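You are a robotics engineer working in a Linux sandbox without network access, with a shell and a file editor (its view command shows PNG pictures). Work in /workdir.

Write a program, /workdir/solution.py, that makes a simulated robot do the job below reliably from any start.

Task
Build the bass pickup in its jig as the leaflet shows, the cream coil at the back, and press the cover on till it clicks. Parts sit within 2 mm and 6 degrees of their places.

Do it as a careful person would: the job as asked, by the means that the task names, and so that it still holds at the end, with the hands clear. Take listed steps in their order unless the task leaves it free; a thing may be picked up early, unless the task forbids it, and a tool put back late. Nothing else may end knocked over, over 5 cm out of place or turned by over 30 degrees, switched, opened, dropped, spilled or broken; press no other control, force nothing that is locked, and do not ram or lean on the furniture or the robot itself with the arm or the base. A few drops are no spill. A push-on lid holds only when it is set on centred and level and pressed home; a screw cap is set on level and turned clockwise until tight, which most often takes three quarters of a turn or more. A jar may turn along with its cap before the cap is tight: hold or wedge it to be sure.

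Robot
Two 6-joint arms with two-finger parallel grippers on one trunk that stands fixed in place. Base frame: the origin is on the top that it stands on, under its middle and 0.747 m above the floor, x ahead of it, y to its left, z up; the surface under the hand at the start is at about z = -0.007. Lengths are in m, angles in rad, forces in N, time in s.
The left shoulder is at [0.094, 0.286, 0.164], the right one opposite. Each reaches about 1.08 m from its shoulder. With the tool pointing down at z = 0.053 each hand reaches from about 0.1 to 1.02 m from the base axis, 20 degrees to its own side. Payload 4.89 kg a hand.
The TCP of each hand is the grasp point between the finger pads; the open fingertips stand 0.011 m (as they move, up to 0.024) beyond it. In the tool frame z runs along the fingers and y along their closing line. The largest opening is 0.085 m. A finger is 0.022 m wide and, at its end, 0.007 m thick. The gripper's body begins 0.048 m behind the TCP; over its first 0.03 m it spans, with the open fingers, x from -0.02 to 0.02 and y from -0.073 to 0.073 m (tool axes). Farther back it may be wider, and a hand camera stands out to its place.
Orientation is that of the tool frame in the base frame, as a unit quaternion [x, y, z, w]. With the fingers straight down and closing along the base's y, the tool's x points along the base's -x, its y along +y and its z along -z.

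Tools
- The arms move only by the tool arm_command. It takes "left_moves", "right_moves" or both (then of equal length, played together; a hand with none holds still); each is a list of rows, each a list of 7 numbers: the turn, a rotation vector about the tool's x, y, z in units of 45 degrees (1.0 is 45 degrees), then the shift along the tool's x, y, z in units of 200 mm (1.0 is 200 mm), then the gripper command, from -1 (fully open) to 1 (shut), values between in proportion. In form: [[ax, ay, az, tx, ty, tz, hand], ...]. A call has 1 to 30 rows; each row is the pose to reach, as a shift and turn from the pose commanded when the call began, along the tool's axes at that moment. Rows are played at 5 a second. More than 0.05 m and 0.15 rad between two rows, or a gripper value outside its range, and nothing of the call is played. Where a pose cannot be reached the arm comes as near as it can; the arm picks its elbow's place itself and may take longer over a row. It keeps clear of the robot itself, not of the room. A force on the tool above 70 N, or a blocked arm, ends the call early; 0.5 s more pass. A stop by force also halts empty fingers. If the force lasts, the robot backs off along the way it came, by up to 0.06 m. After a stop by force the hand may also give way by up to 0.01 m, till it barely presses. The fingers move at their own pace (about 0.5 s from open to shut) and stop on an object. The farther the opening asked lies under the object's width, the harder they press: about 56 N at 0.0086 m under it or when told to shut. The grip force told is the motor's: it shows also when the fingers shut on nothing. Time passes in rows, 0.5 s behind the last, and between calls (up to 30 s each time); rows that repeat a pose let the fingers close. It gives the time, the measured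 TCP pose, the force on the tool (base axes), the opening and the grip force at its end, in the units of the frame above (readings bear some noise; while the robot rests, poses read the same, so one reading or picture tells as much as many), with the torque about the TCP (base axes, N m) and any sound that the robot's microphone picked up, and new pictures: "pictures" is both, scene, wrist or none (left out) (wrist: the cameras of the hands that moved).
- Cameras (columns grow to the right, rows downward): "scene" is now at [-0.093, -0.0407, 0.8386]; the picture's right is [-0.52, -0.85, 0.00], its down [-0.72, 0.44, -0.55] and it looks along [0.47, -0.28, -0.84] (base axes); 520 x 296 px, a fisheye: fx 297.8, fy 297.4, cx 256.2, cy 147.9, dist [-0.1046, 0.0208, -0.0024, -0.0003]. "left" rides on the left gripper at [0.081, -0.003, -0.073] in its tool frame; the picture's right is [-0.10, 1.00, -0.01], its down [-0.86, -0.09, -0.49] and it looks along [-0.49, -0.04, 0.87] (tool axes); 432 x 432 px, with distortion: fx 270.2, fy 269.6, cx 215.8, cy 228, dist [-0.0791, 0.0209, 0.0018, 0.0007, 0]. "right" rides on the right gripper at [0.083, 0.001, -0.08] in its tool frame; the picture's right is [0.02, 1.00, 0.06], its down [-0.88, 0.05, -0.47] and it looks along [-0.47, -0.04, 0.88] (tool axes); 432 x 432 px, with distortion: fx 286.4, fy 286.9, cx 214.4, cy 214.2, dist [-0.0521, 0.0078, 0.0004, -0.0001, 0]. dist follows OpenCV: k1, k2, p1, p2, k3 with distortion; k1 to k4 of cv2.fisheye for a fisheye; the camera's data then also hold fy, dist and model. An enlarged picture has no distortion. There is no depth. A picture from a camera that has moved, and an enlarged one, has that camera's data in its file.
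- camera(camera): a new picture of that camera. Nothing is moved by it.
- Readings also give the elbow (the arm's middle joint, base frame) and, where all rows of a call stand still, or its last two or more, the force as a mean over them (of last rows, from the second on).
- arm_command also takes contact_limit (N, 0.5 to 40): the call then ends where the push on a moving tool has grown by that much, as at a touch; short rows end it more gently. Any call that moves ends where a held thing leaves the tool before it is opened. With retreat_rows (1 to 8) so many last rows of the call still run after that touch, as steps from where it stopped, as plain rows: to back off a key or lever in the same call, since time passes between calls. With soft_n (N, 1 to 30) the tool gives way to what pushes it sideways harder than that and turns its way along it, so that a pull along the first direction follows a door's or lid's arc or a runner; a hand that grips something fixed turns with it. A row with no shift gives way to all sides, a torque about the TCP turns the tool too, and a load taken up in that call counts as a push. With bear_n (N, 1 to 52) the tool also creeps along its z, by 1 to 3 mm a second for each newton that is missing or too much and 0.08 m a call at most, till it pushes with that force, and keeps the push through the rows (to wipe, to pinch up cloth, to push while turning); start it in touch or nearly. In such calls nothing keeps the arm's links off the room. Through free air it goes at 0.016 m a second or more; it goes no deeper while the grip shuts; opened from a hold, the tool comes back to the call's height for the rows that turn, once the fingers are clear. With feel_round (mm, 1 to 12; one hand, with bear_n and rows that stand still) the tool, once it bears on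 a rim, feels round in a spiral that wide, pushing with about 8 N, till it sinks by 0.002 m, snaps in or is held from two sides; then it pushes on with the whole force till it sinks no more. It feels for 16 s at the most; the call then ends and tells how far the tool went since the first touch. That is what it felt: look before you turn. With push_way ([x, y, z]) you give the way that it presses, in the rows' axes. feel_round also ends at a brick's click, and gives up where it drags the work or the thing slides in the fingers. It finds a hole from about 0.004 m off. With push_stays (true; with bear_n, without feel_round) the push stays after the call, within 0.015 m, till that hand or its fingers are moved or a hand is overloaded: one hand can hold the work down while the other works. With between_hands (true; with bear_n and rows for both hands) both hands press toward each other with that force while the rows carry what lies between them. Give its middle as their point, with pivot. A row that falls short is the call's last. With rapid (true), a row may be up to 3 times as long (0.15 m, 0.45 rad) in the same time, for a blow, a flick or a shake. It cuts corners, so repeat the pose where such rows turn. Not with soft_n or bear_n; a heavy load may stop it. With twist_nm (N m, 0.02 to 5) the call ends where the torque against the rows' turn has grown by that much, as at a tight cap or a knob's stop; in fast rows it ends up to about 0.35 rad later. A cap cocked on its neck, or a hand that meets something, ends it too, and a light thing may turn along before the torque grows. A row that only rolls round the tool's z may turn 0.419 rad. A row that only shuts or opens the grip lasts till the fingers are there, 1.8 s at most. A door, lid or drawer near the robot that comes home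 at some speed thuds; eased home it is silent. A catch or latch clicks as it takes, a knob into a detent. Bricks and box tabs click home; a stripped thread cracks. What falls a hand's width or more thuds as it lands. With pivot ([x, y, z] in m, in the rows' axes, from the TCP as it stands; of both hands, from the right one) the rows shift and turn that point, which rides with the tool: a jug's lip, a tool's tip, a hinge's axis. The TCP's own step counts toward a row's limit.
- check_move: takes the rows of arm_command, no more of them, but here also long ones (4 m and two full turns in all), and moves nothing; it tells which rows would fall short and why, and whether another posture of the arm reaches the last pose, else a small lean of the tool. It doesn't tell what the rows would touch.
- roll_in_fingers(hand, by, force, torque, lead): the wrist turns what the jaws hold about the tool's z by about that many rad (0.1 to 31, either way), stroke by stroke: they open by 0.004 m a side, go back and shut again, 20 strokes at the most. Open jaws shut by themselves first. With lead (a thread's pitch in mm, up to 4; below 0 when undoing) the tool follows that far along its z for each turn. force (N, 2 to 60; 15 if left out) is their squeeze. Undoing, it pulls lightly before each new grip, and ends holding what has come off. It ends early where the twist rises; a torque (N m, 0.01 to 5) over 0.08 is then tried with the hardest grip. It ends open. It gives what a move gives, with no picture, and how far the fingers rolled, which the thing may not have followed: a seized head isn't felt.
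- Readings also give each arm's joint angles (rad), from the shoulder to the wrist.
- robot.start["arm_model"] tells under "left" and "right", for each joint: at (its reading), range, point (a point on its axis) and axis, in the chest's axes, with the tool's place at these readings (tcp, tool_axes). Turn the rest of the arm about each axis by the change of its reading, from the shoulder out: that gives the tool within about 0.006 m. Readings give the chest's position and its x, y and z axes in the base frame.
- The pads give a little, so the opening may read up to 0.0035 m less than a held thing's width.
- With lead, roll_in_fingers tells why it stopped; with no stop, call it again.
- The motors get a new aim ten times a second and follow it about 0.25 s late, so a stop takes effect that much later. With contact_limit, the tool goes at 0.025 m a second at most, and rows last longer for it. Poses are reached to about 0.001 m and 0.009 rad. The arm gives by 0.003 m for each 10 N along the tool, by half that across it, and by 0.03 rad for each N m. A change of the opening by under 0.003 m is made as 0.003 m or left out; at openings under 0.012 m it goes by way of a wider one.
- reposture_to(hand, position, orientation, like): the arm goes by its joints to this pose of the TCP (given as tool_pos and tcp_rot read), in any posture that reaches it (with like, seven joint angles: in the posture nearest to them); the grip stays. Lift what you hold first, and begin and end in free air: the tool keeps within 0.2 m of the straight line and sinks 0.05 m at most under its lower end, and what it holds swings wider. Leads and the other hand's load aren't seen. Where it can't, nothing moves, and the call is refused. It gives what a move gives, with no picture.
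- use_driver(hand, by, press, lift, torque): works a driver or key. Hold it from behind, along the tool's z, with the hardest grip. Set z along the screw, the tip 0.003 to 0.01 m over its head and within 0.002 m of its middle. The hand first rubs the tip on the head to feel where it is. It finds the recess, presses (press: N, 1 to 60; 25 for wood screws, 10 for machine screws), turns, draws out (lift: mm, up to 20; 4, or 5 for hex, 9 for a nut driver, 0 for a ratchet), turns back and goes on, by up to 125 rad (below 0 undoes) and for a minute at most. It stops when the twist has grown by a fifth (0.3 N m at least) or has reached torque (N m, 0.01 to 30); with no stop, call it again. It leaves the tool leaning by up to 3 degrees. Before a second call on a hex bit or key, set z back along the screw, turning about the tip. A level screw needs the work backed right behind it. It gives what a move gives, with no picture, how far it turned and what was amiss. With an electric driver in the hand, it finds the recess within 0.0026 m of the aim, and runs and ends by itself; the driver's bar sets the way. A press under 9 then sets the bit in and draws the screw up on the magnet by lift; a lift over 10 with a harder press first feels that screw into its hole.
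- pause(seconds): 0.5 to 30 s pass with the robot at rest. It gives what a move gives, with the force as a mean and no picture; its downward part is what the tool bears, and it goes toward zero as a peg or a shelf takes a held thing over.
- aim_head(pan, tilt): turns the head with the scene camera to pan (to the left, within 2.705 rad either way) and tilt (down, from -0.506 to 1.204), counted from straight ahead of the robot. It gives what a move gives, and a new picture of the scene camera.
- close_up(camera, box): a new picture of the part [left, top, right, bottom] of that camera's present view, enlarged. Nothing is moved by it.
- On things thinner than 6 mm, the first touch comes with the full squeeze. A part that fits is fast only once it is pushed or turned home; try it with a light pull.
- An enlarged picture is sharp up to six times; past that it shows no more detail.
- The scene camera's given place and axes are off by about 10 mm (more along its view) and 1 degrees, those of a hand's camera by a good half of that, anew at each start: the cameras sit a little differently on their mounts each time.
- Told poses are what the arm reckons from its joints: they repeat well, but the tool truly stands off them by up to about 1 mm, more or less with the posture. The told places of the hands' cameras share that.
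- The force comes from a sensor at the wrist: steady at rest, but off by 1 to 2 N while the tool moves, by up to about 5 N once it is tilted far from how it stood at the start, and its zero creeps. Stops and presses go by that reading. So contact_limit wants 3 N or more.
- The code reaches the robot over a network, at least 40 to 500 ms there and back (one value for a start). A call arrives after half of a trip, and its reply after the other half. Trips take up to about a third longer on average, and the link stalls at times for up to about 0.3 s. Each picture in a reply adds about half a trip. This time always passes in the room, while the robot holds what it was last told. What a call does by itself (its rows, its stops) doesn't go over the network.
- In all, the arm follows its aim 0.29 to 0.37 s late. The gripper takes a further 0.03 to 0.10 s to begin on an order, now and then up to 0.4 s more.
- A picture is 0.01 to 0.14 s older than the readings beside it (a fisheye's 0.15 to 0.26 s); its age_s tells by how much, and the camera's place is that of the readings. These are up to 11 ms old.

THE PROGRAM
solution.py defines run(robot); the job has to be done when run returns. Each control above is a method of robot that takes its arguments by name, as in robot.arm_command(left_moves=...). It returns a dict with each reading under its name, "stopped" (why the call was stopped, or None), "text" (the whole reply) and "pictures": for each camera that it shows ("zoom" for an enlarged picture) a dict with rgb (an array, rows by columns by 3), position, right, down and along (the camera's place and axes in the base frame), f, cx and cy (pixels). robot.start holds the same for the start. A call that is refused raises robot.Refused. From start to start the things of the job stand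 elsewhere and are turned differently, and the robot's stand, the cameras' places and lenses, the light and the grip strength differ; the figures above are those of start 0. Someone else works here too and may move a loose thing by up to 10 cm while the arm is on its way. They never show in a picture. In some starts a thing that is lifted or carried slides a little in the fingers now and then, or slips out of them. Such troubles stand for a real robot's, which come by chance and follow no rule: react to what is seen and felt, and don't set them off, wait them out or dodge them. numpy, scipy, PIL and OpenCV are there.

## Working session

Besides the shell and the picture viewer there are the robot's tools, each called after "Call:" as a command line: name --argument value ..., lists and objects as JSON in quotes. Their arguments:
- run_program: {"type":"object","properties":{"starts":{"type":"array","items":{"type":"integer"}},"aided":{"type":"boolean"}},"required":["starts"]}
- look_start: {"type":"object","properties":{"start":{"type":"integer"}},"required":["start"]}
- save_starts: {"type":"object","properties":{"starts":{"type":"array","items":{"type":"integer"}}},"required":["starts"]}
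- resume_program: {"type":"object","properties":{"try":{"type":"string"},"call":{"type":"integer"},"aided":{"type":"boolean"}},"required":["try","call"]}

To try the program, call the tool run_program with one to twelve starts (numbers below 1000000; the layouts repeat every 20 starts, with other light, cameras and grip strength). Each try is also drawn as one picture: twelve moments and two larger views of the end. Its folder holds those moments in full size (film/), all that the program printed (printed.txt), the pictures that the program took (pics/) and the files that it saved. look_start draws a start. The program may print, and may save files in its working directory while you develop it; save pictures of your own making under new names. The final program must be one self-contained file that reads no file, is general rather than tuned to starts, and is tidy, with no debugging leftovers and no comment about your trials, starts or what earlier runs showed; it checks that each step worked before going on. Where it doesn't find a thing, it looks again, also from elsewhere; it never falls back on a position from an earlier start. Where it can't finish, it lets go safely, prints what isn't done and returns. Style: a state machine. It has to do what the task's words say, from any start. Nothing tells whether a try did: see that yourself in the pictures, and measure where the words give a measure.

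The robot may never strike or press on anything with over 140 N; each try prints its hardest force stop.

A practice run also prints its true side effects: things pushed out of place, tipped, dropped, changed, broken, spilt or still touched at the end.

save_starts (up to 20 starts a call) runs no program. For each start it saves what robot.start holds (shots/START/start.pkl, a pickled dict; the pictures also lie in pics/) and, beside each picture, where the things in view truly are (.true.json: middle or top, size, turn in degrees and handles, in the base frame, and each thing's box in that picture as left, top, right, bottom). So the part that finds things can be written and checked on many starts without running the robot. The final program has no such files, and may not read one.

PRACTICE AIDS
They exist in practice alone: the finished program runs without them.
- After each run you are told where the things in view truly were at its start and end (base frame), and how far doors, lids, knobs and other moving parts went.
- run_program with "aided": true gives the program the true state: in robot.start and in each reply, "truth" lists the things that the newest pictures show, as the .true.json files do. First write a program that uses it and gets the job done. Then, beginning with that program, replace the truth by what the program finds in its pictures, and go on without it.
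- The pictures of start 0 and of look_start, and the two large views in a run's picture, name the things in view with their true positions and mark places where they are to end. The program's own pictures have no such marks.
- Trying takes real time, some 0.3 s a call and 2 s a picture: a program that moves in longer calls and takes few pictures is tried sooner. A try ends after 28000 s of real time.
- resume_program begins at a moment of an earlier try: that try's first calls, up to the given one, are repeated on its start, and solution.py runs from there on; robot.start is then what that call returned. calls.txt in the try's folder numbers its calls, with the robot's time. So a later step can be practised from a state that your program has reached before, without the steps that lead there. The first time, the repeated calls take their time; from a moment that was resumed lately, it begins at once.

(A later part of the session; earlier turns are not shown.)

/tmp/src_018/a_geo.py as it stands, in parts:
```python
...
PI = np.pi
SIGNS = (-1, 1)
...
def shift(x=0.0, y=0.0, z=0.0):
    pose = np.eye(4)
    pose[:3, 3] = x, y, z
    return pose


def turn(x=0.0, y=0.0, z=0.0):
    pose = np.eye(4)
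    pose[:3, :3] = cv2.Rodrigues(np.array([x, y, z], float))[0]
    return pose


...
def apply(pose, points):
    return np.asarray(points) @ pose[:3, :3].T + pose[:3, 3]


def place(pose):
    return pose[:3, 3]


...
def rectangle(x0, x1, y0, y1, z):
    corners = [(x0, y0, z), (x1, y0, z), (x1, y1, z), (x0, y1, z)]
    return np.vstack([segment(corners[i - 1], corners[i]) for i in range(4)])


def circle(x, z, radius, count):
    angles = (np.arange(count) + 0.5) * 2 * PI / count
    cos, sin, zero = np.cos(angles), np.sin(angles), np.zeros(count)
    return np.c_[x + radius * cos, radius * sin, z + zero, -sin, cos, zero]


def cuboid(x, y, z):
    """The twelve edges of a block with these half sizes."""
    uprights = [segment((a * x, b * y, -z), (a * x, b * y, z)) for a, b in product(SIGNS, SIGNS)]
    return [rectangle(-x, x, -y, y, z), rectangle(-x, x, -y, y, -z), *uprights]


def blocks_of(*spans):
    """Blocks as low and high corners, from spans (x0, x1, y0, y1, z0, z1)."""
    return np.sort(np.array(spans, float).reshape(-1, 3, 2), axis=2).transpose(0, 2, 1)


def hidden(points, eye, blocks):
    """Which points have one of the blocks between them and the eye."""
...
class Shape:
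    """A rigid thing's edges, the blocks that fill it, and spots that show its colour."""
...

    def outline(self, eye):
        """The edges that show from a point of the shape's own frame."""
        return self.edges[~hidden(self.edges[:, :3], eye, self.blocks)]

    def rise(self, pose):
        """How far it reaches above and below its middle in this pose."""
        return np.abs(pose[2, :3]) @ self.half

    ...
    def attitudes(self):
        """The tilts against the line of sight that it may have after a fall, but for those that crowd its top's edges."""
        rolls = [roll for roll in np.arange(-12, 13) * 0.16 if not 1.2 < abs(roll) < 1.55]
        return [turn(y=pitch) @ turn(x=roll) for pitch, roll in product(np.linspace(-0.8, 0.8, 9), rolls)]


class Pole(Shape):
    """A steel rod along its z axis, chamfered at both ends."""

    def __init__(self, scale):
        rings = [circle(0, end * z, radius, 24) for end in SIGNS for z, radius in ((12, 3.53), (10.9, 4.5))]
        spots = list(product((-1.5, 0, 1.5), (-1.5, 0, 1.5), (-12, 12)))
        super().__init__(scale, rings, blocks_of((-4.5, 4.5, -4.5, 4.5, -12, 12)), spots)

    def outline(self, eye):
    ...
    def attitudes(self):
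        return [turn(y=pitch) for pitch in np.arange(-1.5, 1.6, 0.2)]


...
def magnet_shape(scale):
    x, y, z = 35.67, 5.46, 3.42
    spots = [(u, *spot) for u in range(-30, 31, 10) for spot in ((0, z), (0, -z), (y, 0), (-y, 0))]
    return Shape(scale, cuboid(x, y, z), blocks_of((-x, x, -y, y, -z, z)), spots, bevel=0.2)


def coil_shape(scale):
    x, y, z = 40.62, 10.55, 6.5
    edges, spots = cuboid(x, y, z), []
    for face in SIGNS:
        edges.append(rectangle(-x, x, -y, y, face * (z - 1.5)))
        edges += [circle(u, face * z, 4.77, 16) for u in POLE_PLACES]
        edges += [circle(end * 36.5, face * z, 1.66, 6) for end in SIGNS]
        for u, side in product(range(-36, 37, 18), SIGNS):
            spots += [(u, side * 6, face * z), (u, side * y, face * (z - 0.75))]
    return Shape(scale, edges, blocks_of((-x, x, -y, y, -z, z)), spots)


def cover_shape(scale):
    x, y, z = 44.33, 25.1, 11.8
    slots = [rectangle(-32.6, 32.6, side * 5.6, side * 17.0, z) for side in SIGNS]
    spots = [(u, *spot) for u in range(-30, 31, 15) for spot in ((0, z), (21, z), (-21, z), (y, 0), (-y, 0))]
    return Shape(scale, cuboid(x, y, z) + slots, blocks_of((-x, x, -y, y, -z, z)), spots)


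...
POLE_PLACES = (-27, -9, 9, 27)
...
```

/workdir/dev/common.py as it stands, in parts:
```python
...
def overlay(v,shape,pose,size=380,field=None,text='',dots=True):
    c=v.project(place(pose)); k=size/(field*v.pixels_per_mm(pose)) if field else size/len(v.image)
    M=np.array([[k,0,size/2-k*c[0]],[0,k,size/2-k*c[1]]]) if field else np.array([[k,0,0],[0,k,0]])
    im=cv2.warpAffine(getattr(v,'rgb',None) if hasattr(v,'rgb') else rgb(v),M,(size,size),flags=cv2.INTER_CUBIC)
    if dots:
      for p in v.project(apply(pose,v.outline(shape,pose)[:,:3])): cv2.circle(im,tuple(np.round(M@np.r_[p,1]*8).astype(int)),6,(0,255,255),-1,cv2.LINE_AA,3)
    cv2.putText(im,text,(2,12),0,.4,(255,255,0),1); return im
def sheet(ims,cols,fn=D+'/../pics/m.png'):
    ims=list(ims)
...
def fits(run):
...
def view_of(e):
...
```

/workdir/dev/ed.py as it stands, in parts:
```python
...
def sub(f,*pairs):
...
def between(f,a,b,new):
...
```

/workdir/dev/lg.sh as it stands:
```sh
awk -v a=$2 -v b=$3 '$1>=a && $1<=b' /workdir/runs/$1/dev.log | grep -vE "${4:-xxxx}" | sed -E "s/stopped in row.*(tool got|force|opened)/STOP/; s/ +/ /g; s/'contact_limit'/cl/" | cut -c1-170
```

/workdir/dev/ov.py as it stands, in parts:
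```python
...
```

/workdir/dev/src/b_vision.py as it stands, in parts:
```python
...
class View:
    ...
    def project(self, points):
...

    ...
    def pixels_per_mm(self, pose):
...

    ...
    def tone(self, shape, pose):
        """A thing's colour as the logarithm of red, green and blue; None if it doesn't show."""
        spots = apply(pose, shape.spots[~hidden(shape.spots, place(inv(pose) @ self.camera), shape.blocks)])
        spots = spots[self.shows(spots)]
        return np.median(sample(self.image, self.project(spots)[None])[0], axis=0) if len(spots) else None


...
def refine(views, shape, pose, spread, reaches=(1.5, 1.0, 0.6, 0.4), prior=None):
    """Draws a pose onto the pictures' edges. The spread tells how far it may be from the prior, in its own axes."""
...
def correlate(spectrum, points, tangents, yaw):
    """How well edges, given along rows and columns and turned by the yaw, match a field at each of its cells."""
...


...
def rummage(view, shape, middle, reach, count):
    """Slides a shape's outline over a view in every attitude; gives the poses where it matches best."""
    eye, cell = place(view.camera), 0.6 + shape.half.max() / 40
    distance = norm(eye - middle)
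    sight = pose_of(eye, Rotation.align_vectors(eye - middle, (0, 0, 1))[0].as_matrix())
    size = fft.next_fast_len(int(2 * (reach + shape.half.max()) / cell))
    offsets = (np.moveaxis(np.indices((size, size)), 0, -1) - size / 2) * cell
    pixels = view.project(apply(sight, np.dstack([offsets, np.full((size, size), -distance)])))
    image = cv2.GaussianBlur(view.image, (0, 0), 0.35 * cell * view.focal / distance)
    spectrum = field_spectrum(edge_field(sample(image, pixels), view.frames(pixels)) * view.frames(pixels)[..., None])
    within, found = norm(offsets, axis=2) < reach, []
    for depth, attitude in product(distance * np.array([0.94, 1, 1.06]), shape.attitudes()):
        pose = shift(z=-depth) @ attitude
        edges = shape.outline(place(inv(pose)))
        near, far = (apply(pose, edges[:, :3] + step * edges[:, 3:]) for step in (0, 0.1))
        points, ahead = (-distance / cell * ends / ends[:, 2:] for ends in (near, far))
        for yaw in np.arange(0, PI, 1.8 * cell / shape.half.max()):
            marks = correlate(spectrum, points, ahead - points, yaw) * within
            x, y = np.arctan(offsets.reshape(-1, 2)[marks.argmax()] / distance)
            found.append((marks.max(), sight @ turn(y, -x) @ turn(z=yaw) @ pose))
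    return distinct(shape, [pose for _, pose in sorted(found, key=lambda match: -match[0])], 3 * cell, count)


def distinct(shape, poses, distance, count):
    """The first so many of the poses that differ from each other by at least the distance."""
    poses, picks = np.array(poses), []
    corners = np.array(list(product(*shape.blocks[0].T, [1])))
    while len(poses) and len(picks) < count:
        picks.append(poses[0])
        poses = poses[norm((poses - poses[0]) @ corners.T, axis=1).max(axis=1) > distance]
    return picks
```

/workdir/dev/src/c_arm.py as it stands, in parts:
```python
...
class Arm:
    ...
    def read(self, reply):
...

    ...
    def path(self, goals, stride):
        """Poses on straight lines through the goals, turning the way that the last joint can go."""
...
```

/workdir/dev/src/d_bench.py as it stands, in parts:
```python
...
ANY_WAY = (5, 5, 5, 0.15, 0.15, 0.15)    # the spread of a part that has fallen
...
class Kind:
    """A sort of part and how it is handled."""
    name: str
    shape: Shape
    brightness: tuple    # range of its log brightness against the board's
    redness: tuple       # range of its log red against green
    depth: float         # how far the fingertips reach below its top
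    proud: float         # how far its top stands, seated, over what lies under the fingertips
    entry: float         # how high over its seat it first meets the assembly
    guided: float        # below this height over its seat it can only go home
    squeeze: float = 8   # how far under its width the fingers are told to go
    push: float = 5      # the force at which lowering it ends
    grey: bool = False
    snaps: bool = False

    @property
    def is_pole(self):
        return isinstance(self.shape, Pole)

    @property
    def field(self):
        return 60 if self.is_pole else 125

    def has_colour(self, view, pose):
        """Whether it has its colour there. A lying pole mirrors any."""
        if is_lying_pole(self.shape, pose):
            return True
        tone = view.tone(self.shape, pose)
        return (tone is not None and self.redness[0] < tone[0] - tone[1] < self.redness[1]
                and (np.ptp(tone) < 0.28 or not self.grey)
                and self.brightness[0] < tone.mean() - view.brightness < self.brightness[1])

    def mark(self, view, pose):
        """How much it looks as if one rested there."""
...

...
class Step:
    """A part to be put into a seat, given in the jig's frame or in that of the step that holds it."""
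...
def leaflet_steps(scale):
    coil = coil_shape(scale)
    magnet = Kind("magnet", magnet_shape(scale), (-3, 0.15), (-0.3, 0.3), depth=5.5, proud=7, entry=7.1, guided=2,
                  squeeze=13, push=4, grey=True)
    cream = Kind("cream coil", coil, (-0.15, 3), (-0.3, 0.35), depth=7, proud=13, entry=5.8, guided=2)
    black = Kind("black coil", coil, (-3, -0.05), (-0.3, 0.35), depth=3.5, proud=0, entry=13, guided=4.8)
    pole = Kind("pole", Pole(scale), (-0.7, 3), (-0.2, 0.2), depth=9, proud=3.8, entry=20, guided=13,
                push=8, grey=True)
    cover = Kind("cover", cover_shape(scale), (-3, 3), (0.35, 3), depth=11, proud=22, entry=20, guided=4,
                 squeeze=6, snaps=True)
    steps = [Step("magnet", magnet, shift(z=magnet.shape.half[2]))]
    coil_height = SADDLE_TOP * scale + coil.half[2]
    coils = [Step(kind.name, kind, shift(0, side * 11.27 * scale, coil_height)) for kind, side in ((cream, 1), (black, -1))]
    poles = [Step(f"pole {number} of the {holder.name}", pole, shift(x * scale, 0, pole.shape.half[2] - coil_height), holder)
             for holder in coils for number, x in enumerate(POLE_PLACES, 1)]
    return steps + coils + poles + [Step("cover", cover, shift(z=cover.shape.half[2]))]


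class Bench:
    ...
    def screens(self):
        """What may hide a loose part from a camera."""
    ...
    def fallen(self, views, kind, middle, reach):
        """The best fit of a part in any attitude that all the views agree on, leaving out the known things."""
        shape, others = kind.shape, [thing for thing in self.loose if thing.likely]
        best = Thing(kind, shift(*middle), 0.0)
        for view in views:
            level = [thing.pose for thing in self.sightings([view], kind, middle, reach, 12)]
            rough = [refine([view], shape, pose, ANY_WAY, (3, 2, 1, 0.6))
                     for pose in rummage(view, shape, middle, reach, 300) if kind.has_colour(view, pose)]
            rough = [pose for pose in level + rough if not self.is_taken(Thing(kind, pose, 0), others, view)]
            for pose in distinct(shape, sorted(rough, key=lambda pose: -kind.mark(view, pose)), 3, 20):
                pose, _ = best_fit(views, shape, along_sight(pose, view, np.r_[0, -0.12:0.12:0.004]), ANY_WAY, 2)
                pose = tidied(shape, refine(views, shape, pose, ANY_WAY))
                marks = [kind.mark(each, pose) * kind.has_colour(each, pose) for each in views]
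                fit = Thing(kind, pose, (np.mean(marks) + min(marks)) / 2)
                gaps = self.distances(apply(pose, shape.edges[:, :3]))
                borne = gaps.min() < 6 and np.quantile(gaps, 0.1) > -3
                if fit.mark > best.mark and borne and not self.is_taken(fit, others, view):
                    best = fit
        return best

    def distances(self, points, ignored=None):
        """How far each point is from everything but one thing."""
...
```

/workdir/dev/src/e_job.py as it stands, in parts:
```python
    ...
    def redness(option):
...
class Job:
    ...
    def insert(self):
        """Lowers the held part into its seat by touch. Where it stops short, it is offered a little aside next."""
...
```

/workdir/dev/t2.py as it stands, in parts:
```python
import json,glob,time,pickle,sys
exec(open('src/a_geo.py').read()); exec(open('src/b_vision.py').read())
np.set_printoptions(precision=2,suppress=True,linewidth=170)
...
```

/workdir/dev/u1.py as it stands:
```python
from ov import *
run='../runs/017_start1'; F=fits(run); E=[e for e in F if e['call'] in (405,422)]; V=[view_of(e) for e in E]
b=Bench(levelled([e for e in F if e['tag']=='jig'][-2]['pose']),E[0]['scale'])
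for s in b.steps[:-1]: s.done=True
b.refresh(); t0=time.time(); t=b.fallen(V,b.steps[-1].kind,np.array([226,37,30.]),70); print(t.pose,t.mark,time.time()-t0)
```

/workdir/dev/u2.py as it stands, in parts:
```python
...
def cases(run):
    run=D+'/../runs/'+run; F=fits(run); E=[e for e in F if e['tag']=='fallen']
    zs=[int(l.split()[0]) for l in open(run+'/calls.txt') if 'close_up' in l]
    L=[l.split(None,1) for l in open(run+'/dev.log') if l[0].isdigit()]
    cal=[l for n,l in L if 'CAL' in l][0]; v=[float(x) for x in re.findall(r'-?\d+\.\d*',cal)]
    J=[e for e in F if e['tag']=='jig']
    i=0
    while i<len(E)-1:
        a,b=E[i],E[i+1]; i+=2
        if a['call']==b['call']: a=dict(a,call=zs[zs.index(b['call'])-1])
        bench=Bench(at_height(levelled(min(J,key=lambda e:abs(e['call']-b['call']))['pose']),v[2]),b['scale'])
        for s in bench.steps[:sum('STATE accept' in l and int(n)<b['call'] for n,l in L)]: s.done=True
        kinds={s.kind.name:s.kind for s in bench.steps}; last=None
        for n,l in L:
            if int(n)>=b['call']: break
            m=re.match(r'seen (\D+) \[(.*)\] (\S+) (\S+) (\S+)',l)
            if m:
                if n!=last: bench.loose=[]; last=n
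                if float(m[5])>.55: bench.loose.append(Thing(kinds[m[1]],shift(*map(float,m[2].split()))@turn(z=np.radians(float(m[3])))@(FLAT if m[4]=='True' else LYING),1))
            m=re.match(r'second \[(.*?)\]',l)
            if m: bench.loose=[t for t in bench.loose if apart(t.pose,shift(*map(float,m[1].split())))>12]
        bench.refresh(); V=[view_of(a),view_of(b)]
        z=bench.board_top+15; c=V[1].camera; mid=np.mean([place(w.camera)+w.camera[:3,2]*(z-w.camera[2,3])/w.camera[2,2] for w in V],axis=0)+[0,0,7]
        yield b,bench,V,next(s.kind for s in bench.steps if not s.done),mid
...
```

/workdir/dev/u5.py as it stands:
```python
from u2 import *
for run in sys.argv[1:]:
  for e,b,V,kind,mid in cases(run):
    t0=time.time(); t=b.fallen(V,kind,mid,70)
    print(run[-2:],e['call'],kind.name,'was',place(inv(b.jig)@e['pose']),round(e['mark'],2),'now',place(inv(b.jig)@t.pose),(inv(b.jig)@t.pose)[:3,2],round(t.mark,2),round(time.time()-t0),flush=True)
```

```bash
cd /workdir/dev; cat > /tmp/e.py <<'E'
import sys; sys.path.insert(0,'/workdir/dev')
from ed import *
sub('d_bench.py','''    grey: bool = False
''','',
'''    depth: float         # how far the fingertips''','''    tint: float          # the most that its log red, green and blue differ
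    depth: float         # how far the fingertips''',
'''        return (tone is not None and self.redness[0] < tone[0] - tone[1] < self.redness[1]
                and (np.ptp(tone) < 0.28 or not self.grey)
''','''        return (tone is not None and self.redness[0] < tone[0] - tone[1] < self.redness[1] and np.ptp(tone) < self.tint
''')
between('d_bench.py','    magnet = Kind(','    steps = [Step(','''    magnet = Kind("magnet", magnet_shape(scale), brightness=(-3, 0.15), redness=(-0.3, 0.3), tint=0.3,
                  depth=5.5, proud=7, entry=7.1, guided=2, squeeze=13, push=4)
    cream = Kind("cream coil", coil, brightness=(-0.15, 3), redness=(-0.3, 0.35), tint=0.6,
                 depth=7, proud=13, entry=5.8, guided=2)
    black = Kind("black coil", coil, brightness=(-3, -0.05), redness=(-0.3, 0.35), tint=0.45,
                 depth=3.5, proud=0, entry=13, guided=4.8)
    pole = Kind("pole", Pole(scale), brightness=(-0.7, 3), redness=(-0.2, 0.2), tint=0.28,
                depth=9, proud=3.8, entry=20, guided=13, push=8)
    cover = Kind("cover", cover_shape(scale), brightness=(-3, 3), redness=(0.35, 3), tint=3,
                 depth=11, proud=22, entry=20, guided=4, squeeze=6, snaps=True)
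''')
sub('a_geo.py','''        """The edges that show from a point of the shape's own frame."""
        return self.edges[~hidden(self.edges[:, :3], eye, self.blocks)]
''','''        """The edges that show from a point of the shape's own frame. A top that is seen edge-on shows only its rim."""
        inner = (np.abs(self.edges[:, :2]) < self.half[:2] - 1).all(axis=1)
        edge_on = abs(eye[2]) - self.half[2] < 0.4 * norm(eye)
        return self.edges[~(hidden(self.edges[:, :3], eye, self.blocks) | (inner & edge_on))]
''')
between('a_geo.py','''        """The tilts against''','class Pole','''        """The tilts against the line of sight that it may have after a fall."""
        return [turn(y=pitch) @ turn(x=roll) for pitch, roll in product(np.arange(-4, 5) * 0.2, np.arange(-12, 13) * 0.16)]


''')
E
python /tmp/e.py; (python u5.py 018_start22 > /tmp/a.txt 2>&1 &) ; python u5.py 018_start23; python u1.py | tail -1; sleep 60; cat /tmp/a.txt
```

```text
23 65 magnet was [ 34.18  59.81 -11.  ] 0.7 now [ 34.18  59.81 -11.  ] [0. 0. 1.] 0.63 28
23 79 magnet was [58.7   0.29 16.71] 0.66 now [ 34.03  59.3  -10.66] [0. 0. 1.] 0.64 28
23 93 magnet was [32.88 19.21 33.22] 0.44 now [ 34.29  59.34 -10.52] [0. 0. 1.] 0.76 27
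23 159 magnet was [-26.62  -2.73   9.02] 0.72 now [-26.62  -2.74   9.03] [ 0.21 -0.02  0.98] 0.72 27
23 174 magnet was [-25.59  -2.99   9.72] 0.78 now [-25.59  -2.98   9.74] [ 0.17 -0.06  0.98] 0.78 25
23 324 cream coil was [-35.13 -67.32  -2.39] 0.58 now [-1.1  -5.88 10.4 ] [-0.   -1.   -0.04] 0.15 29
 [  0.     0.     0.     1.  ]] 0.8148644787816263 31.577441215515137
22 64 magnet was [-33.1   64.87 -10.54] 0.75 now [-33.04  64.88 -10.55] [0. 0. 1.] 0.75 30
22 167 magnet was [-25.75 -37.45   4.94] 0.68 now [-84.43  90.61  -0.56] [ 0.4  -0.47  0.79] 0.84 28
22 215 cream coil was [-28.97 -28.84  12.2 ] 0.64 now [-28.97 -28.84  12.2 ] [ 0.06 -0.37  0.93] 0.64 30
22 233 cream coil was [-29.7   27.56  12.77] 0.62 now [-29.7   27.55  12.78] [0.11 0.41 0.91] 0.62 30
22 279 black coil was [-21.28   5.38  28.22] 0.66 now [-21.28   5.38  28.22] [0. 0. 1.] 0.66 31
22 296 black coil was [-34.88  76.21  -3.82] 0.74 now [-34.88  76.26  -3.89] [ 0.33 -0.94 -0.01] 0.74 33
22 358 pole was [16.7  31.52 13.5 ] 0.8 now [16.68 31.52 13.52] [0. 0. 1.] 0.8 5
22 399 pole was [54.32 16.85 -0.38] 0.31 now [-9.41 -3.58 23.48] [0.   0.99 0.16] 0.42 5
22 413 pole was [-45.05  13.9    4.48] 0.35 now [-9.15 -3.4  22.74] [0.04 1.   0.  ] 0.5 4
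22 525 pole was [ 20.32 -11.95  24.64] 0.74 now [ 20.37 -11.95  24.68] [ 1.   -0.01  0.  ] 0.74 4
22 627 pole was [38.42 14.17 32.6 ] 0.9 now [38.41 14.18 32.6 ] [0. 0. 1.] 0.89 5
22 672 pole was [-51.21 -32.7    4.8 ] 0.71 now [-51.21 -32.7    4.78] [-0.43 -0.9   0.  ] 0.71 4
22 740 pole was [  5.1   80.01 -11.91] 0.64 now [  5.12  80.19 -12.  ] [ 0.01 -1.    0.  ] 0.64 6
22 808 pole was [ 35.58 -12.91  28.16] 0.63 now [ 36.59 -12.12  27.16] [-0.16  0.99  0.  ] 0.61 5
22 833 pole was [ 19.92 -90.46 -12.23] 0.71 now [ 19.74 -90.6  -12.2 ] [0.8 0.6 0. ] 0.7 6
```

```bash
cd /workdir/dev; python t4.py
```

```text
007_start0 9s [0.84, 0.63, 0.7, 0.67] 0.86 0.78 0.77 0.77 0.73 0.72 0.67 0.67 0.46
007_start1 9s [0.92, 0.75, 0.73, 0.76] 0.82 0.80 0.77 0.74 0.73 0.72 0.70 0.69L
007_start2 10s [0.93, 0.76, 0.76, 0.72] 0.82 0.78 0.74 0.74 0.73 0.71 0.70 0.69
007_start3 9s [0.88, 0.73, 0.74, 0.72] 0.80 0.75 0.75 0.72 0.71 0.70 0.55 0.40
007_start4 9s [0.87, 0.72, 0.75, 0.76] 0.86 0.85 0.81 0.80 0.77 0.75 0.75 0.73
007_start5 10s [0.9, 0.71, 0.71, 0.75] 0.89 0.78 0.75 0.75 0.74 0.71 0.71 0.55
007_start6 9s [0.93, 0.74, 0.73, 0.72] 0.74 0.74 0.72 0.72 0.70 0.70 0.69 0.63 0.46L
007_start7 9s [0.93, 0.71, 0.72, 0.74] 0.80 0.78 0.75 0.72 0.70 0.70 0.70 0.66
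007_start8 9s [0.93, 0.59, 0.72, 0.77] 0.85 0.79 0.77 0.77 0.74 0.73 0.68 0.68
007_start9 9s [0.94, 0.7, 0.72, 0.75] 0.81 0.80 0.79 0.79 0.77 0.76 0.71 0.68
007_start20 9s [0.86, 0.65, 0.77, 0.62] 0.75 0.75 0.74 0.74 0.73 0.73 0.65 0.64
007_start21 9s [0.9, 0.78, 0.72, 0.68] 0.84 0.82 0.82 0.81 0.80 0.75 0.74 0.69
014_start4 9s [0.87, 0.7, 0.75, 0.69] 0.85 0.81 0.80 0.77L 0.73 0.72L 0.66 0.65L
014_start22 9s [0.92, 0.7, 0.75, 0.67] 0.83 0.82 0.80 0.79 0.74L 0.73 0.72L 0.67L
014_start26 9s [0.93, 0.69, 0.74, 0.75] 0.80 0.80 0.76 0.75 0.71L 0.70L 0.66L 0.64L 0.47
014_start28 9s [0.93, 0.72, 0.73, 0.84] 0.85 0.81 0.79 0.78 0.78 0.71L 0.64L 0.40
013_start1 9s [0.9, 0.74, 0.74, 0.67] 0.87 0.81 0.77 0.77 0.76 0.76L 0.74 0.72
```

```bash
cd /workdir/dev; cat > /tmp/e.py <<'E'
import sys; sys.path.insert(0,'/workdir/dev')
from ed import *
between('a_geo.py','''    def outline(self, eye):
        """The edges''','    def rise(','''    def edge_on(self, eye):
        """Whether its top is seen at a grazing angle from a point of the shape's own frame."""
        return abs(eye[2]) - self.half[2] < 0.4 * norm(eye)

    def within_rim(self, points):
        return (np.abs(points[:, :2]) < self.half[:2] - 1).all(axis=1)

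    def outline(self, eye):
        """The edges that show to the eye."""
        crowded = self.within_rim(self.edges) & self.edge_on(eye)
        return self.edges[~(crowded | hidden(self.edges[:, :3], eye, self.blocks))]

    def shown_spots(self, eye):
        """Those on its top, or on its flank if it is seen edge-on."""
        spots = self.spots[self.within_rim(self.spots) != self.edge_on(eye)]
        return spots[~hidden(spots, eye, self.blocks)]

''')
between('a_geo.py','def coil_shape','def cover_shape','''def coil_shape(scale):
    x, y, z = 40.62, 10.55, 6.5
    edges = cuboid(x, y, z)
    for face in SIGNS:
        edges.append(rectangle(-x, x, -y, y, face * (z - 1.5)))
        edges += [circle(u, face * z, 4.77, 16) for u in POLE_PLACES]
        edges += [circle(end * 36.5, face * z, 1.66, 6) for end in SIGNS]
    spots = [(u, side * v, w) for u, side, (v, w) in product(range(-36, 37, 18), SIGNS, ((6, z), (6, -z), (y, 0)))]
    return Shape(scale, edges, blocks_of((-x, x, -y, y, -z, z)), spots)


''')
sub('b_vision.py','shape.spots[~hidden(shape.spots, place(inv(pose) @ self.camera), shape.blocks)]','shape.shown_spots(place(inv(pose) @ self.camera))')
sub('d_bench.py','''    snaps: bool = False
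''','''    wound: bool = False
    snaps: bool = False
''','depth=7, proud=13, entry=5.8, guided=2)','depth=7, proud=13, entry=5.8, guided=2, wound=True)','guided=4.8)','guided=4.8, wound=True)',
'A lying pole mirrors any."""','A lying pole mirrors any, and a coil\'s flank shows the copper."""',
'''        return (tone is not None and self.redness''','''        if tone is not None and self.wound and self.shape.edge_on(place(inv(pose) @ view.camera)):
            return tone[0] - tone[1] > 0.25
        return (tone is not None and self.redness''')
E
python /tmp/e.py; cat > u6.py <<'E'
from u2 import *
ims=[]
for a in sys.argv[1:]:
  run,sel=a.split(':')
  for e,b,V,kind,mid in cases(run):
    if str(e['call']) not in sel.split(','): continue
    t=b.fallen(V,kind,mid,70); print(place(inv(b.jig)@t.pose),(inv(b.jig)@t.pose)[:3,2],t.mark,[(x.kind.name,place(inv(b.jig)@x.pose)) for x in b.loose if not x.kind.is_pole])
    ims+=[overlay(v,kind.shape,t.pose,380) for v in V]
sheet(ims,4)
E
python u6.py 018_start23:324 018_start22:167
```

```text
[  5.18 -33.44   3.64] [0. 0. 1.] 0.07554424023193489 [('cover', array([-23.19, 101.82,  -2.07])), ('black coil', array([-178.82,   56.96,   -7.34]))]
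[-25.77 -37.44   4.88] [-0.03 -0.22  0.98] 0.6861879913526779 [('cover', array([ 46.97, 142.32,  -2.16])), ('cream coil', array([-184.77,   -4.99,   -7.59])), ('black coil', array([-93.59, 102.13,  -7.59]))]
```

View /workdir/pics/m.png

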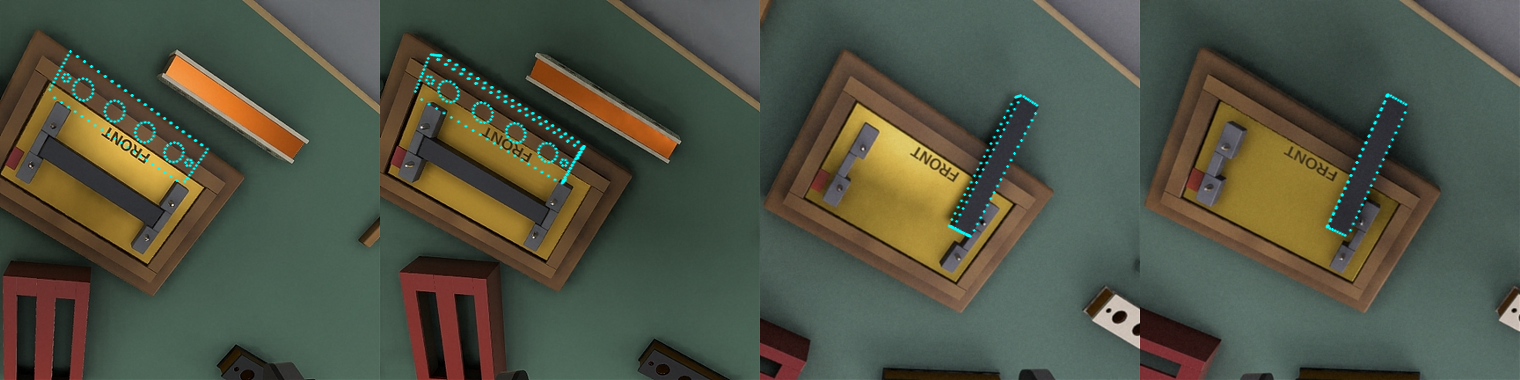

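```bash
cd /workdir/dev; cat > /tmp/e.py <<'E'
import sys; sys.path.insert(0,'/workdir/dev')
from ed import *
between('b_vision.py','    within, found = ','def distinct','''    wedges = np.flatnonzero(norm(offsets, axis=2) < reach)
    offsets = offsets.reshape(-1, 2)
    wedges, found = np.array_split(wedges[np.argsort(np.arctan2(*offsets[wedges].T))], 6), []
    for depth, attitude in product(distance * np.array([0.94, 1, 1.06]), shape.attitudes()):
        pose = shift(z=-depth) @ attitude
        edges = shape.outline(place(inv(pose)))
        near, far = (apply(pose, edges[:, :3] + step * edges[:, 3:]) for step in (0, 0.1))
        points, ahead = (-distance / cell * ends / ends[:, 2:] for ends in (near, far))
        for yaw in np.arange(0, PI, 1.8 * cell / shape.half.max()):
            marks = correlate(spectrum, points, ahead - points, yaw).ravel()
            found += [(marks[peak], peak, yaw, pose) for peak in (wedge[marks[wedge].argmax()] for wedge in wedges)]
    bearings = np.arctan(offsets / distance)
    return [sight @ turn(bearings[peak, 1], -bearings[peak, 0]) @ turn(z=yaw) @ pose
            for _, peak, yaw, pose in sorted(found, key=lambda match: -match[0])[:count]]


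''')
sub('d_bench.py','''            rough = [refine([view], shape, pose, ANY_WAY, (3, 2, 1, 0.6))
                     for pose in rummage(view, shape, middle, reach, 300) if kind.has_colour(view, pose)]
''','''            rough = [pose for pose in rummage(view, shape, middle, reach, 8000) if kind.has_colour(view, pose)]
            rough = [refine([view], shape, pose, ANY_WAY, (3, 2, 1, 0.6)) for pose in distinct(shape, rough, 4, 250)]
''')
E
python /tmp/e.py; (python u5.py 018_start22 > /tmp/a.txt 2>&1 &) ; python u5.py 018_start23; python u1.py | tail -1; sleep 80; cat /tmp/a.txt
```

```text
23 65 magnet was [ 34.18  59.81 -11.  ] 0.7 now [ 34.18  59.81 -11.  ] [0. 0. 1.] 0.63 23
23 79 magnet was [58.7   0.29 16.71] 0.66 now [ 34.03  59.3  -10.66] [0. 0. 1.] 0.64 24
23 93 magnet was [32.88 19.21 33.22] 0.44 now [ 34.33  59.33 -10.47] [0. 0. 1.] 0.76 23
23 159 magnet was [-26.62  -2.73   9.02] 0.72 now [-26.62  -2.74   9.03] [ 0.21 -0.02  0.98] 0.72 23
23 174 magnet was [-25.59  -2.99   9.72] 0.78 now [-25.59  -2.98   9.74] [ 0.17 -0.06  0.98] 0.78 23
23 324 cream coil was [-35.13 -67.32  -2.39] 0.58 now [-26.36  60.46  27.46] [-1.  0. -0.] 0.18 27
 [  0.     0.     0.     1.  ]] 0.8148644787816263 26.540615797042847
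22 64 magnet was [-33.1   64.87 -10.54] 0.75 now [-33.04  64.88 -10.55] [0. 0. 1.] 0.75 24
22 167 magnet was [-25.75 -37.45   4.94] 0.68 now [-25.77 -37.44   4.88] [-0.03 -0.22  0.98] 0.69 24
22 215 cream coil was [-28.97 -28.84  12.2 ] 0.64 now [-28.97 -28.84  12.19] [ 0.06 -0.37  0.93] 0.64 28
22 233 cream coil was [-29.7   27.56  12.77] 0.62 now [-29.7   27.55  12.78] [0.11 0.41 0.91] 0.62 28
22 279 black coil was [-21.28   5.38  28.22] 0.66 now [-21.28   5.38  28.23] [0. 0. 1.] 0.66 27
22 296 black coil was [-34.88  76.21  -3.82] 0.74 now [-34.88  76.26  -3.89] [ 0.33 -0.94 -0.01] 0.74 28
22 358 pole was [16.7  31.52 13.5 ] 0.8 now [16.68 31.52 13.52] [0. 0. 1.] 0.8 7
22 399 pole was [54.32 16.85 -0.38] 0.31 now [-9.41 -3.58 23.48] [0.   0.99 0.16] 0.42 7
22 413 pole was [-45.05  13.9    4.48] 0.35 now [-9.15 -3.4  22.74] [0.04 1.   0.  ] 0.5 7
22 525 pole was [ 20.32 -11.95  24.64] 0.74 now [ 20.37 -11.95  24.68] [ 1.   -0.01  0.  ] 0.74 7
22 627 pole was [38.42 14.17 32.6 ] 0.9 now [38.41 14.18 32.6 ] [0. 0. 1.] 0.89 8
22 672 pole was [-51.21 -32.7    4.8 ] 0.71 now [-51.21 -32.7    4.78] [-0.43 -0.9   0.  ] 0.71 7
22 740 pole was [  5.1   80.01 -11.91] 0.64 now [  5.11  79.99 -11.95] [ 0. -1.  0.] 0.64 8
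22 808 pole was [ 35.58 -12.91  28.16] 0.63 now [ 36.65 -12.25  25.77] [-0.15  0.9   0.42] 0.65 7
22 833 pole was [ 19.92 -90.46 -12.23] 0.71 now [ 19.74 -90.6  -12.2 ] [0.8 0.6 0. ] 0.7 8
```

```bash
cd /workdir/dev; cat > u7.py <<'E'
from u2 import *
for e,b,V,kind,mid in cases('018_start23'):
    if e['call']!=324: continue
    p=e['pose']; sh=kind.shape; ims=[]
    for v in V:
        print(kind.mark(v,p),kind.has_colour(v,p),v.tone(sh,p),norm(v.project(place(p))-v.project(mid))/v.pixels_per_mm(p))
        R=rummage(v,sh,mid,70,8000); d=[norm(v.project(place(q))-v.project(place(p)))/v.pixels_per_mm(p) for q in R]
        I=np.flatnonzero(np.array(d)<6); print(len(I),I[:10])
        for i in I[:4]:
            q=refine([v],sh,R[i],ANY_WAY,(3,2,1,.6)); print(' ',kind.has_colour(v,R[i]),kind.mark(v,q),place(q),q[:3,2])
        ims+=[overlay(v,sh,x,380,110) for x in (p,q)]
    g=b.distances(apply(p,sh.edges[:,:3])); print(g.min(),np.quantile(g,.1))
    sheet(ims,4)
E
python u7.py
```

```text
0.6448952065745875 True [5.51 4.96 4.1 ] 87.62716634698386
0 []Traceback (most recent call last):
  File "/workdir/dev/u7.py", line 11, in <module>
    ims+=[overlay(v,sh,x,380,110) for x in (p,q)]
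                                              ^
NameError: name 'q' is not defined
```

View /workdir/pics/m.png

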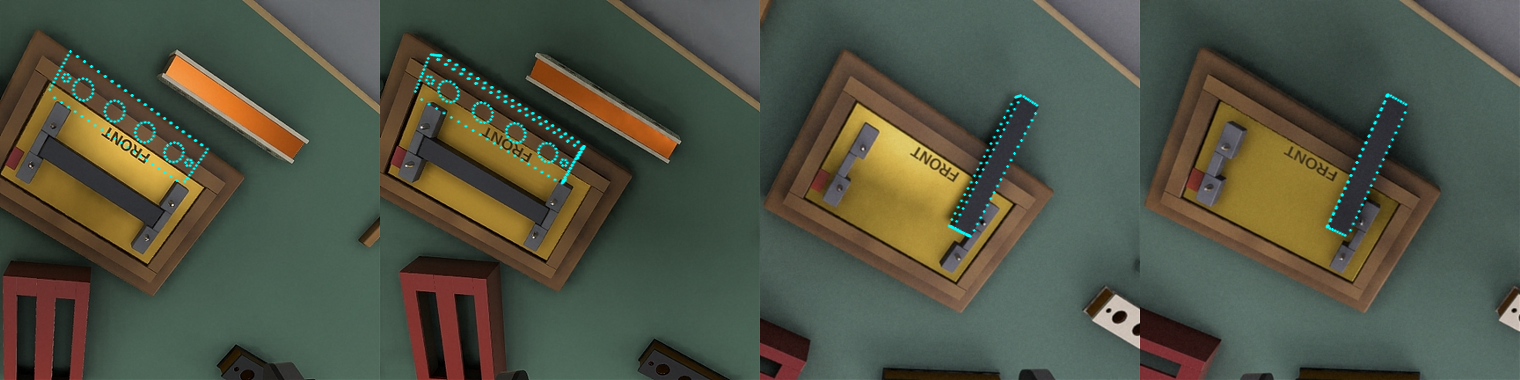

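```bash
cd /workdir/dev; python - <<'E'
s=open('u2.py').read()
s=s.replace("mid=np.mean([place(w.camera)+w.camera[:3,2]*(z-w.camera[2,3])/w.camera[2,2] for w in V],axis=0)+[0,0,7]","r=c[:3,:3]@np.r_[(len(V[1].image)/2-V[1].middle)/V[1].focal,1]; mid=place(c)+r*(z-c[2,3])/r[2]+[0,0,7]")
open('u2.py','w').write(s)
E
python u6.py 018_start23:324,93 018_start22:296,808 | cut -c1-90; python build.py x4.py
```

```text
[ 34.3   59.34 -10.52] [0. 0. 1.] 0.7561242476638083 [('cover', array([-22.31, 100.43,  -2
[-36.09 -66.54  -3.04] [-0.04  1.   -0.  ] 0.7101940272068733 [('cover', array([-23.19, 10
[-34.88  76.26  -3.87] [ 0.33 -0.94 -0.01] 0.7420604131482942 [('cover', array([ 46.82, 14
[ 35.23 -12.23  25.28] [-0.17  0.98  0.12] 0.6500850660525906 [('cover', array([ 46.77, 14
1754 lines
```

View /workdir/pics/m.png

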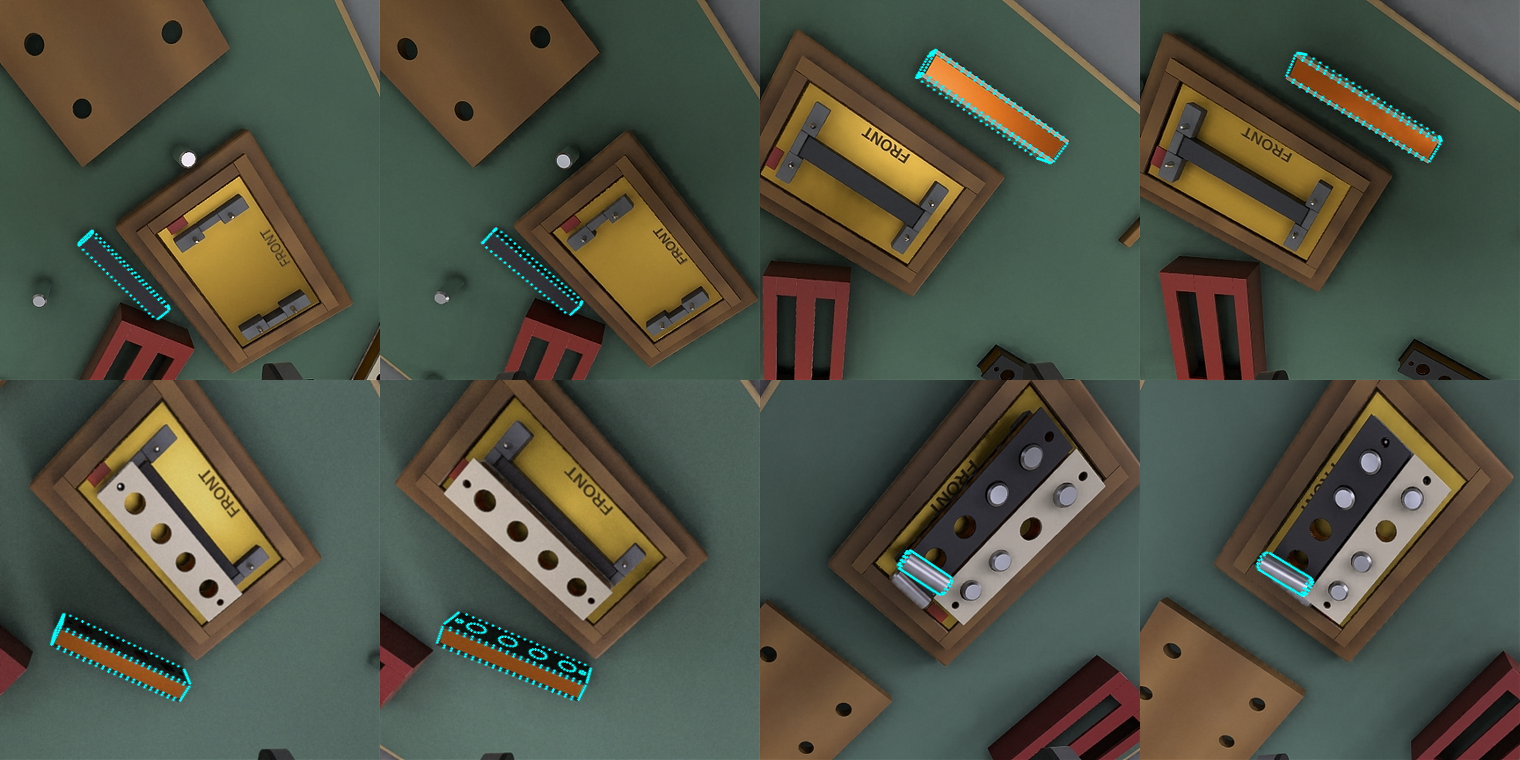

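```bash
cd /workdir/dev; sh lg.sh 018_start22 488 504 "xxx" | cut -c1-130; python ov.py 018_start22 6 255 439,440,499,500,525,571,572,649,646,647,672,718,719,740
```

```text
488 cmd r 1 [323.3 -21.7 90.3] err [ 0.01 -0.06 -0.59 -1.31 3.47 0.97] F [0.4, 0.7, -0.6] open 9.2 74.5 t 984.1
488 STATE set_down pole 2 of the cream coil
489 cmd r 1 [323.1 -21.8 96.4] err [ 0.12 0.14 -0.17 -1.31 3.47 0.97] F [-0.1, 0.6, -0.5] open 9.2 74.8 t 985.4
490 stage [380.03 -35.74 10.23] 26.78 0
491 cmd r 8 [379.4 -35.6 96.7] err [ 0.56 0.44 -0.31 3.26 -2.16 -0.76] F [0.0, 0.8, -0.1] open 9.2 74.2 t 988.6
492 cmd r 9 [379.7 -35.5 56.1] err [ 0.25 0.39 -0.19 2.8 -0.22 -0.77] F [0.1, 0.2, 0.2] open 9.2 75.0 {cl: 8} t 991.5
493 cmd r 6 [379.6 -35.8 50.8] err [ 0.46 0.16 -2.89 2.8 -0.22 -0.77] F [0.4, 0.6, 0.8] open 9.2 74.3 {cl: 3} STOP t 993.8
493 STATE release pole 2 of the cream coil
494 cmd r 3 [379.6 -35.8 50.7] err [ 0.37 0.11 0.1 2.8 -0.22 -0.77] F [0.5, 0.3, 0.6] open 16.5 0.0 t 995.7
495 cmd r 3 [379.4 -35.6 70.9] err [ 0.32 0.32 -0.1 2.8 -0.22 -0.77] F [0.6, 0.4, -0.6] open 16.5 0.2 t 997.4
496 cmd r 1 [379.5 -35.9 81.2] err [ 0.31 -0.05 0.03 2.8 -0.22 -0.77] F [0.2, 0.2, -0.5] open 16.5 0.0 t 998.6
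496 STATE verify pole 2 of the cream coil
497 cmd r 8 [322.9 -22.7 96.7] err [ 0.01 -0.42 0.44 2.75 -2.91 -2.44] F [0.9, 0.5, 0.5] open 16.5 0.1 t 1001.3
498 cmd r 3 [323.1 -22.7 96.6] err [-0. -0.51 0.43 2.47 -2.62 2.09] F [0.6, 0.4, 0.6] open 85.3 0.0 t 1003.5
499 jig [-0.55 0.11 0. -0.02 -0.04 -0.53] 0.52
500 VERIFY pole 2 of the cream coil [ 0.01 0.05 -1.5 -0.36 0.14 0. ] 0.47 False
500 STATE press pole 2 of the cream coil
501 cmd r 3 [323. -22.8 96.5] err [ 0.1 -0.42 0.53 2.47 -2.62 2.09] F [0.6, 0.4, 0.5] open 0.0 43.2 t 1007.1
502 cmd r 1 [322.4 -22.6 97.6] err [-0.11 -0.04 -0.31 2.75 -2.91 1.26] F [0.5, 0.4, 0.5] open 0.0 43.7 t 1008.4
503 cmd r 14 [322.7 -22.5 72.8] err [-0.22 -0.34 -3.01 2.75 -2.91 1.26] F [0.6, 0.3, 0.7] open 0.0 43.6 {cl: 4} STOP t 1012.4
503 felt -0.49
503 PRESSED -0.49 False
504 cmd r 3 [322.6 -22.2 92.9] err [-0.47 -0.14 -0.1 1.29 -4.28 1.26] F [0.7, 0.8, -0.7] open 0.0 43.7 t 1014.1
504 STATE accept pole 2 of the cream coil
504 STATE choose pole 3 of the cream coil
504 STATE locate pole 3 of the cream coil
```

View /workdir/pics/m.png

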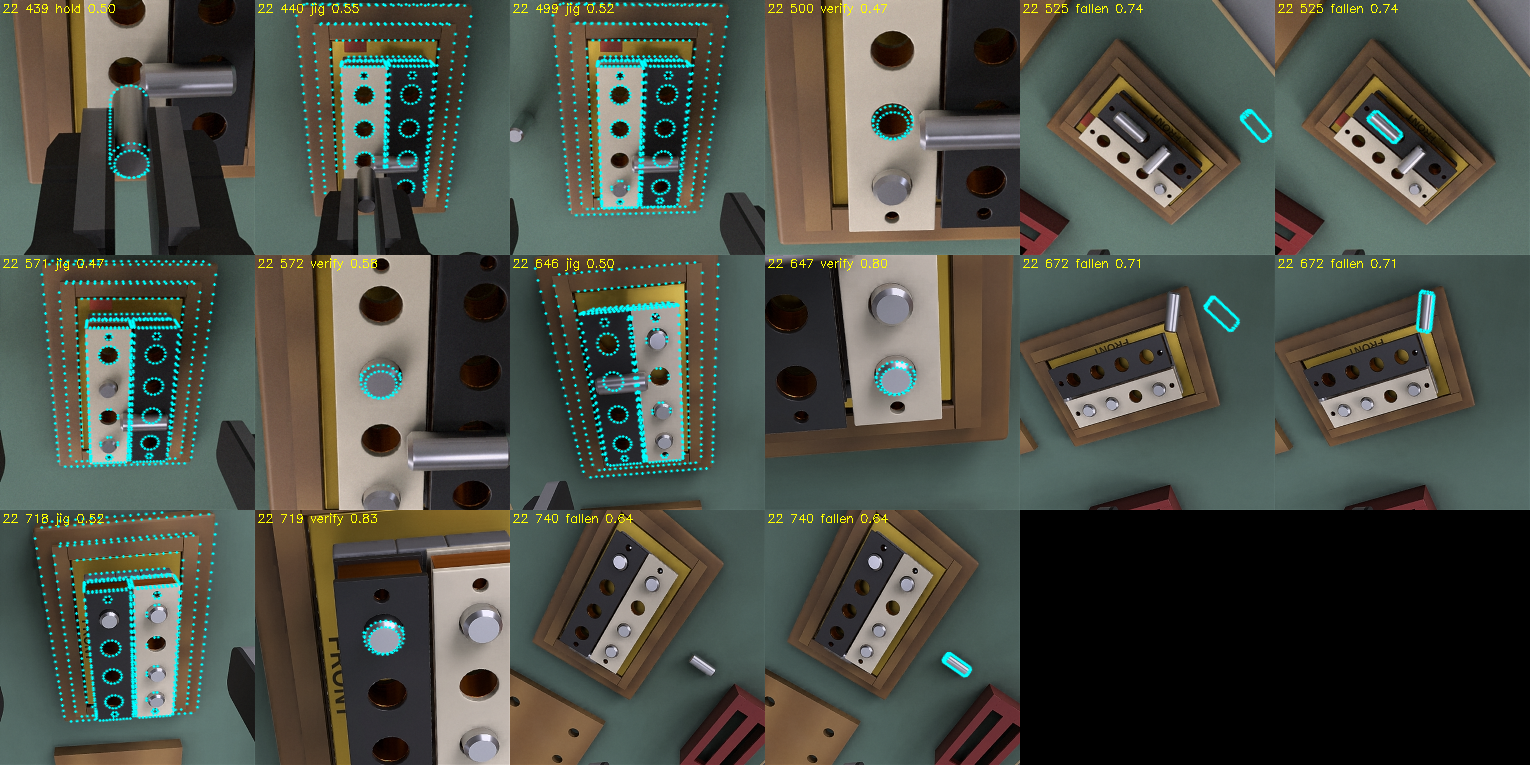

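```bash
cd /workdir/dev; for r in ../runs/01[67]*; do grep "  review" $r/dev.log | sed -E 's/.*\[(.*)\].*/\1/' | awk '{printf "%.2f/%.2f ", ($1+$2+$3)/3, $1-$3} END{print ""}'; done
cat > u4.py <<'E'
from ov import *
S=[];E=[]
for run in sorted(glob.glob('../runs/01[3-7]*')):
    if not os.path.exists(run+'/fits.pkl'): continue
    F=fits(run); n=0
    if 'dropped' in open(run+'/dev.log').read(): continue
    for j,e in zip(F,F[1:]):
        if e['tag']=='verify' and e['shape']=='pole' and j['tag']=='jig':
            n+=1
            if n not in (2,5,7): continue
            v=view_of(j); v.screens=v.screens[:1]; st=[s for s in leaflet_steps(e['scale']) if s.kind.is_pole]
            for i,s in enumerate(st):
                t=v.tone(s.kind.shape,j['pose']@s.seat)
                if t is not None: (S if i<n else E).append((t.mean()-v.brightness,t[0]-t[2],t[2]-v.brightness))
for X in S,E: print(len(X)); print(np.quantile(X,[0,.02,.1,.5,.9,.98,1],axis=0).T)
print([np.round(x,2) for x in E if x[0]>-.7 and x[1]<.3])
E
python u4.py
```

```text
0.20/-0.08 0.09/-0.06 -0.02/-0.06 0.47/-0.05 0.03/-0.07 -0.09/-0.06 -0.38/-0.06 -0.30/-0.07 
0.05/0.05 -0.14/0.04 -0.14/0.01 0.57/0.11 -0.04/0.07 -0.20/0.04 -0.36/0.00 0.01/0.05 
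0.66/0.00 0.42/-0.01 0.50/-0.03 0.51/-0.04 0.36/-0.02 0.22/-0.01 0.41/-0.03 0.46/-0.04 
0.27/-0.08 0.11/-0.12 -0.14/-0.11 0.76/0.00 0.18/-0.08 0.00/-0.11 -0.26/-0.11 -0.03/-0.08 
112
[[-0.09 -0.01  0.05  0.3   0.59  0.77  1.16]
 [-0.16 -0.16 -0.12 -0.01  0.07  0.1   0.1 ]
 [-0.09 -0.04  0.04  0.33  0.63  0.82  1.16]]
80
[[-1.59 -1.52 -1.37 -1.1  -0.65 -0.07  0.17]
 [ 0.17  0.22  0.38  0.76  1.    1.09  1.13]
 [-1.81 -1.77 -1.73 -1.52 -0.86 -0.67  0.01]]
[array([0.17, 0.29, 0.01], dtype=float32), array([-0.69,  0.24, -0.83], dtype=float32), array([-0.59,  0.17, -0.67], dtype=float32), array([-0.64,  0.29, -0.8 ], dtype=float32), array([-0.58,  0.2 , -0.67], dtype=float32)]
```

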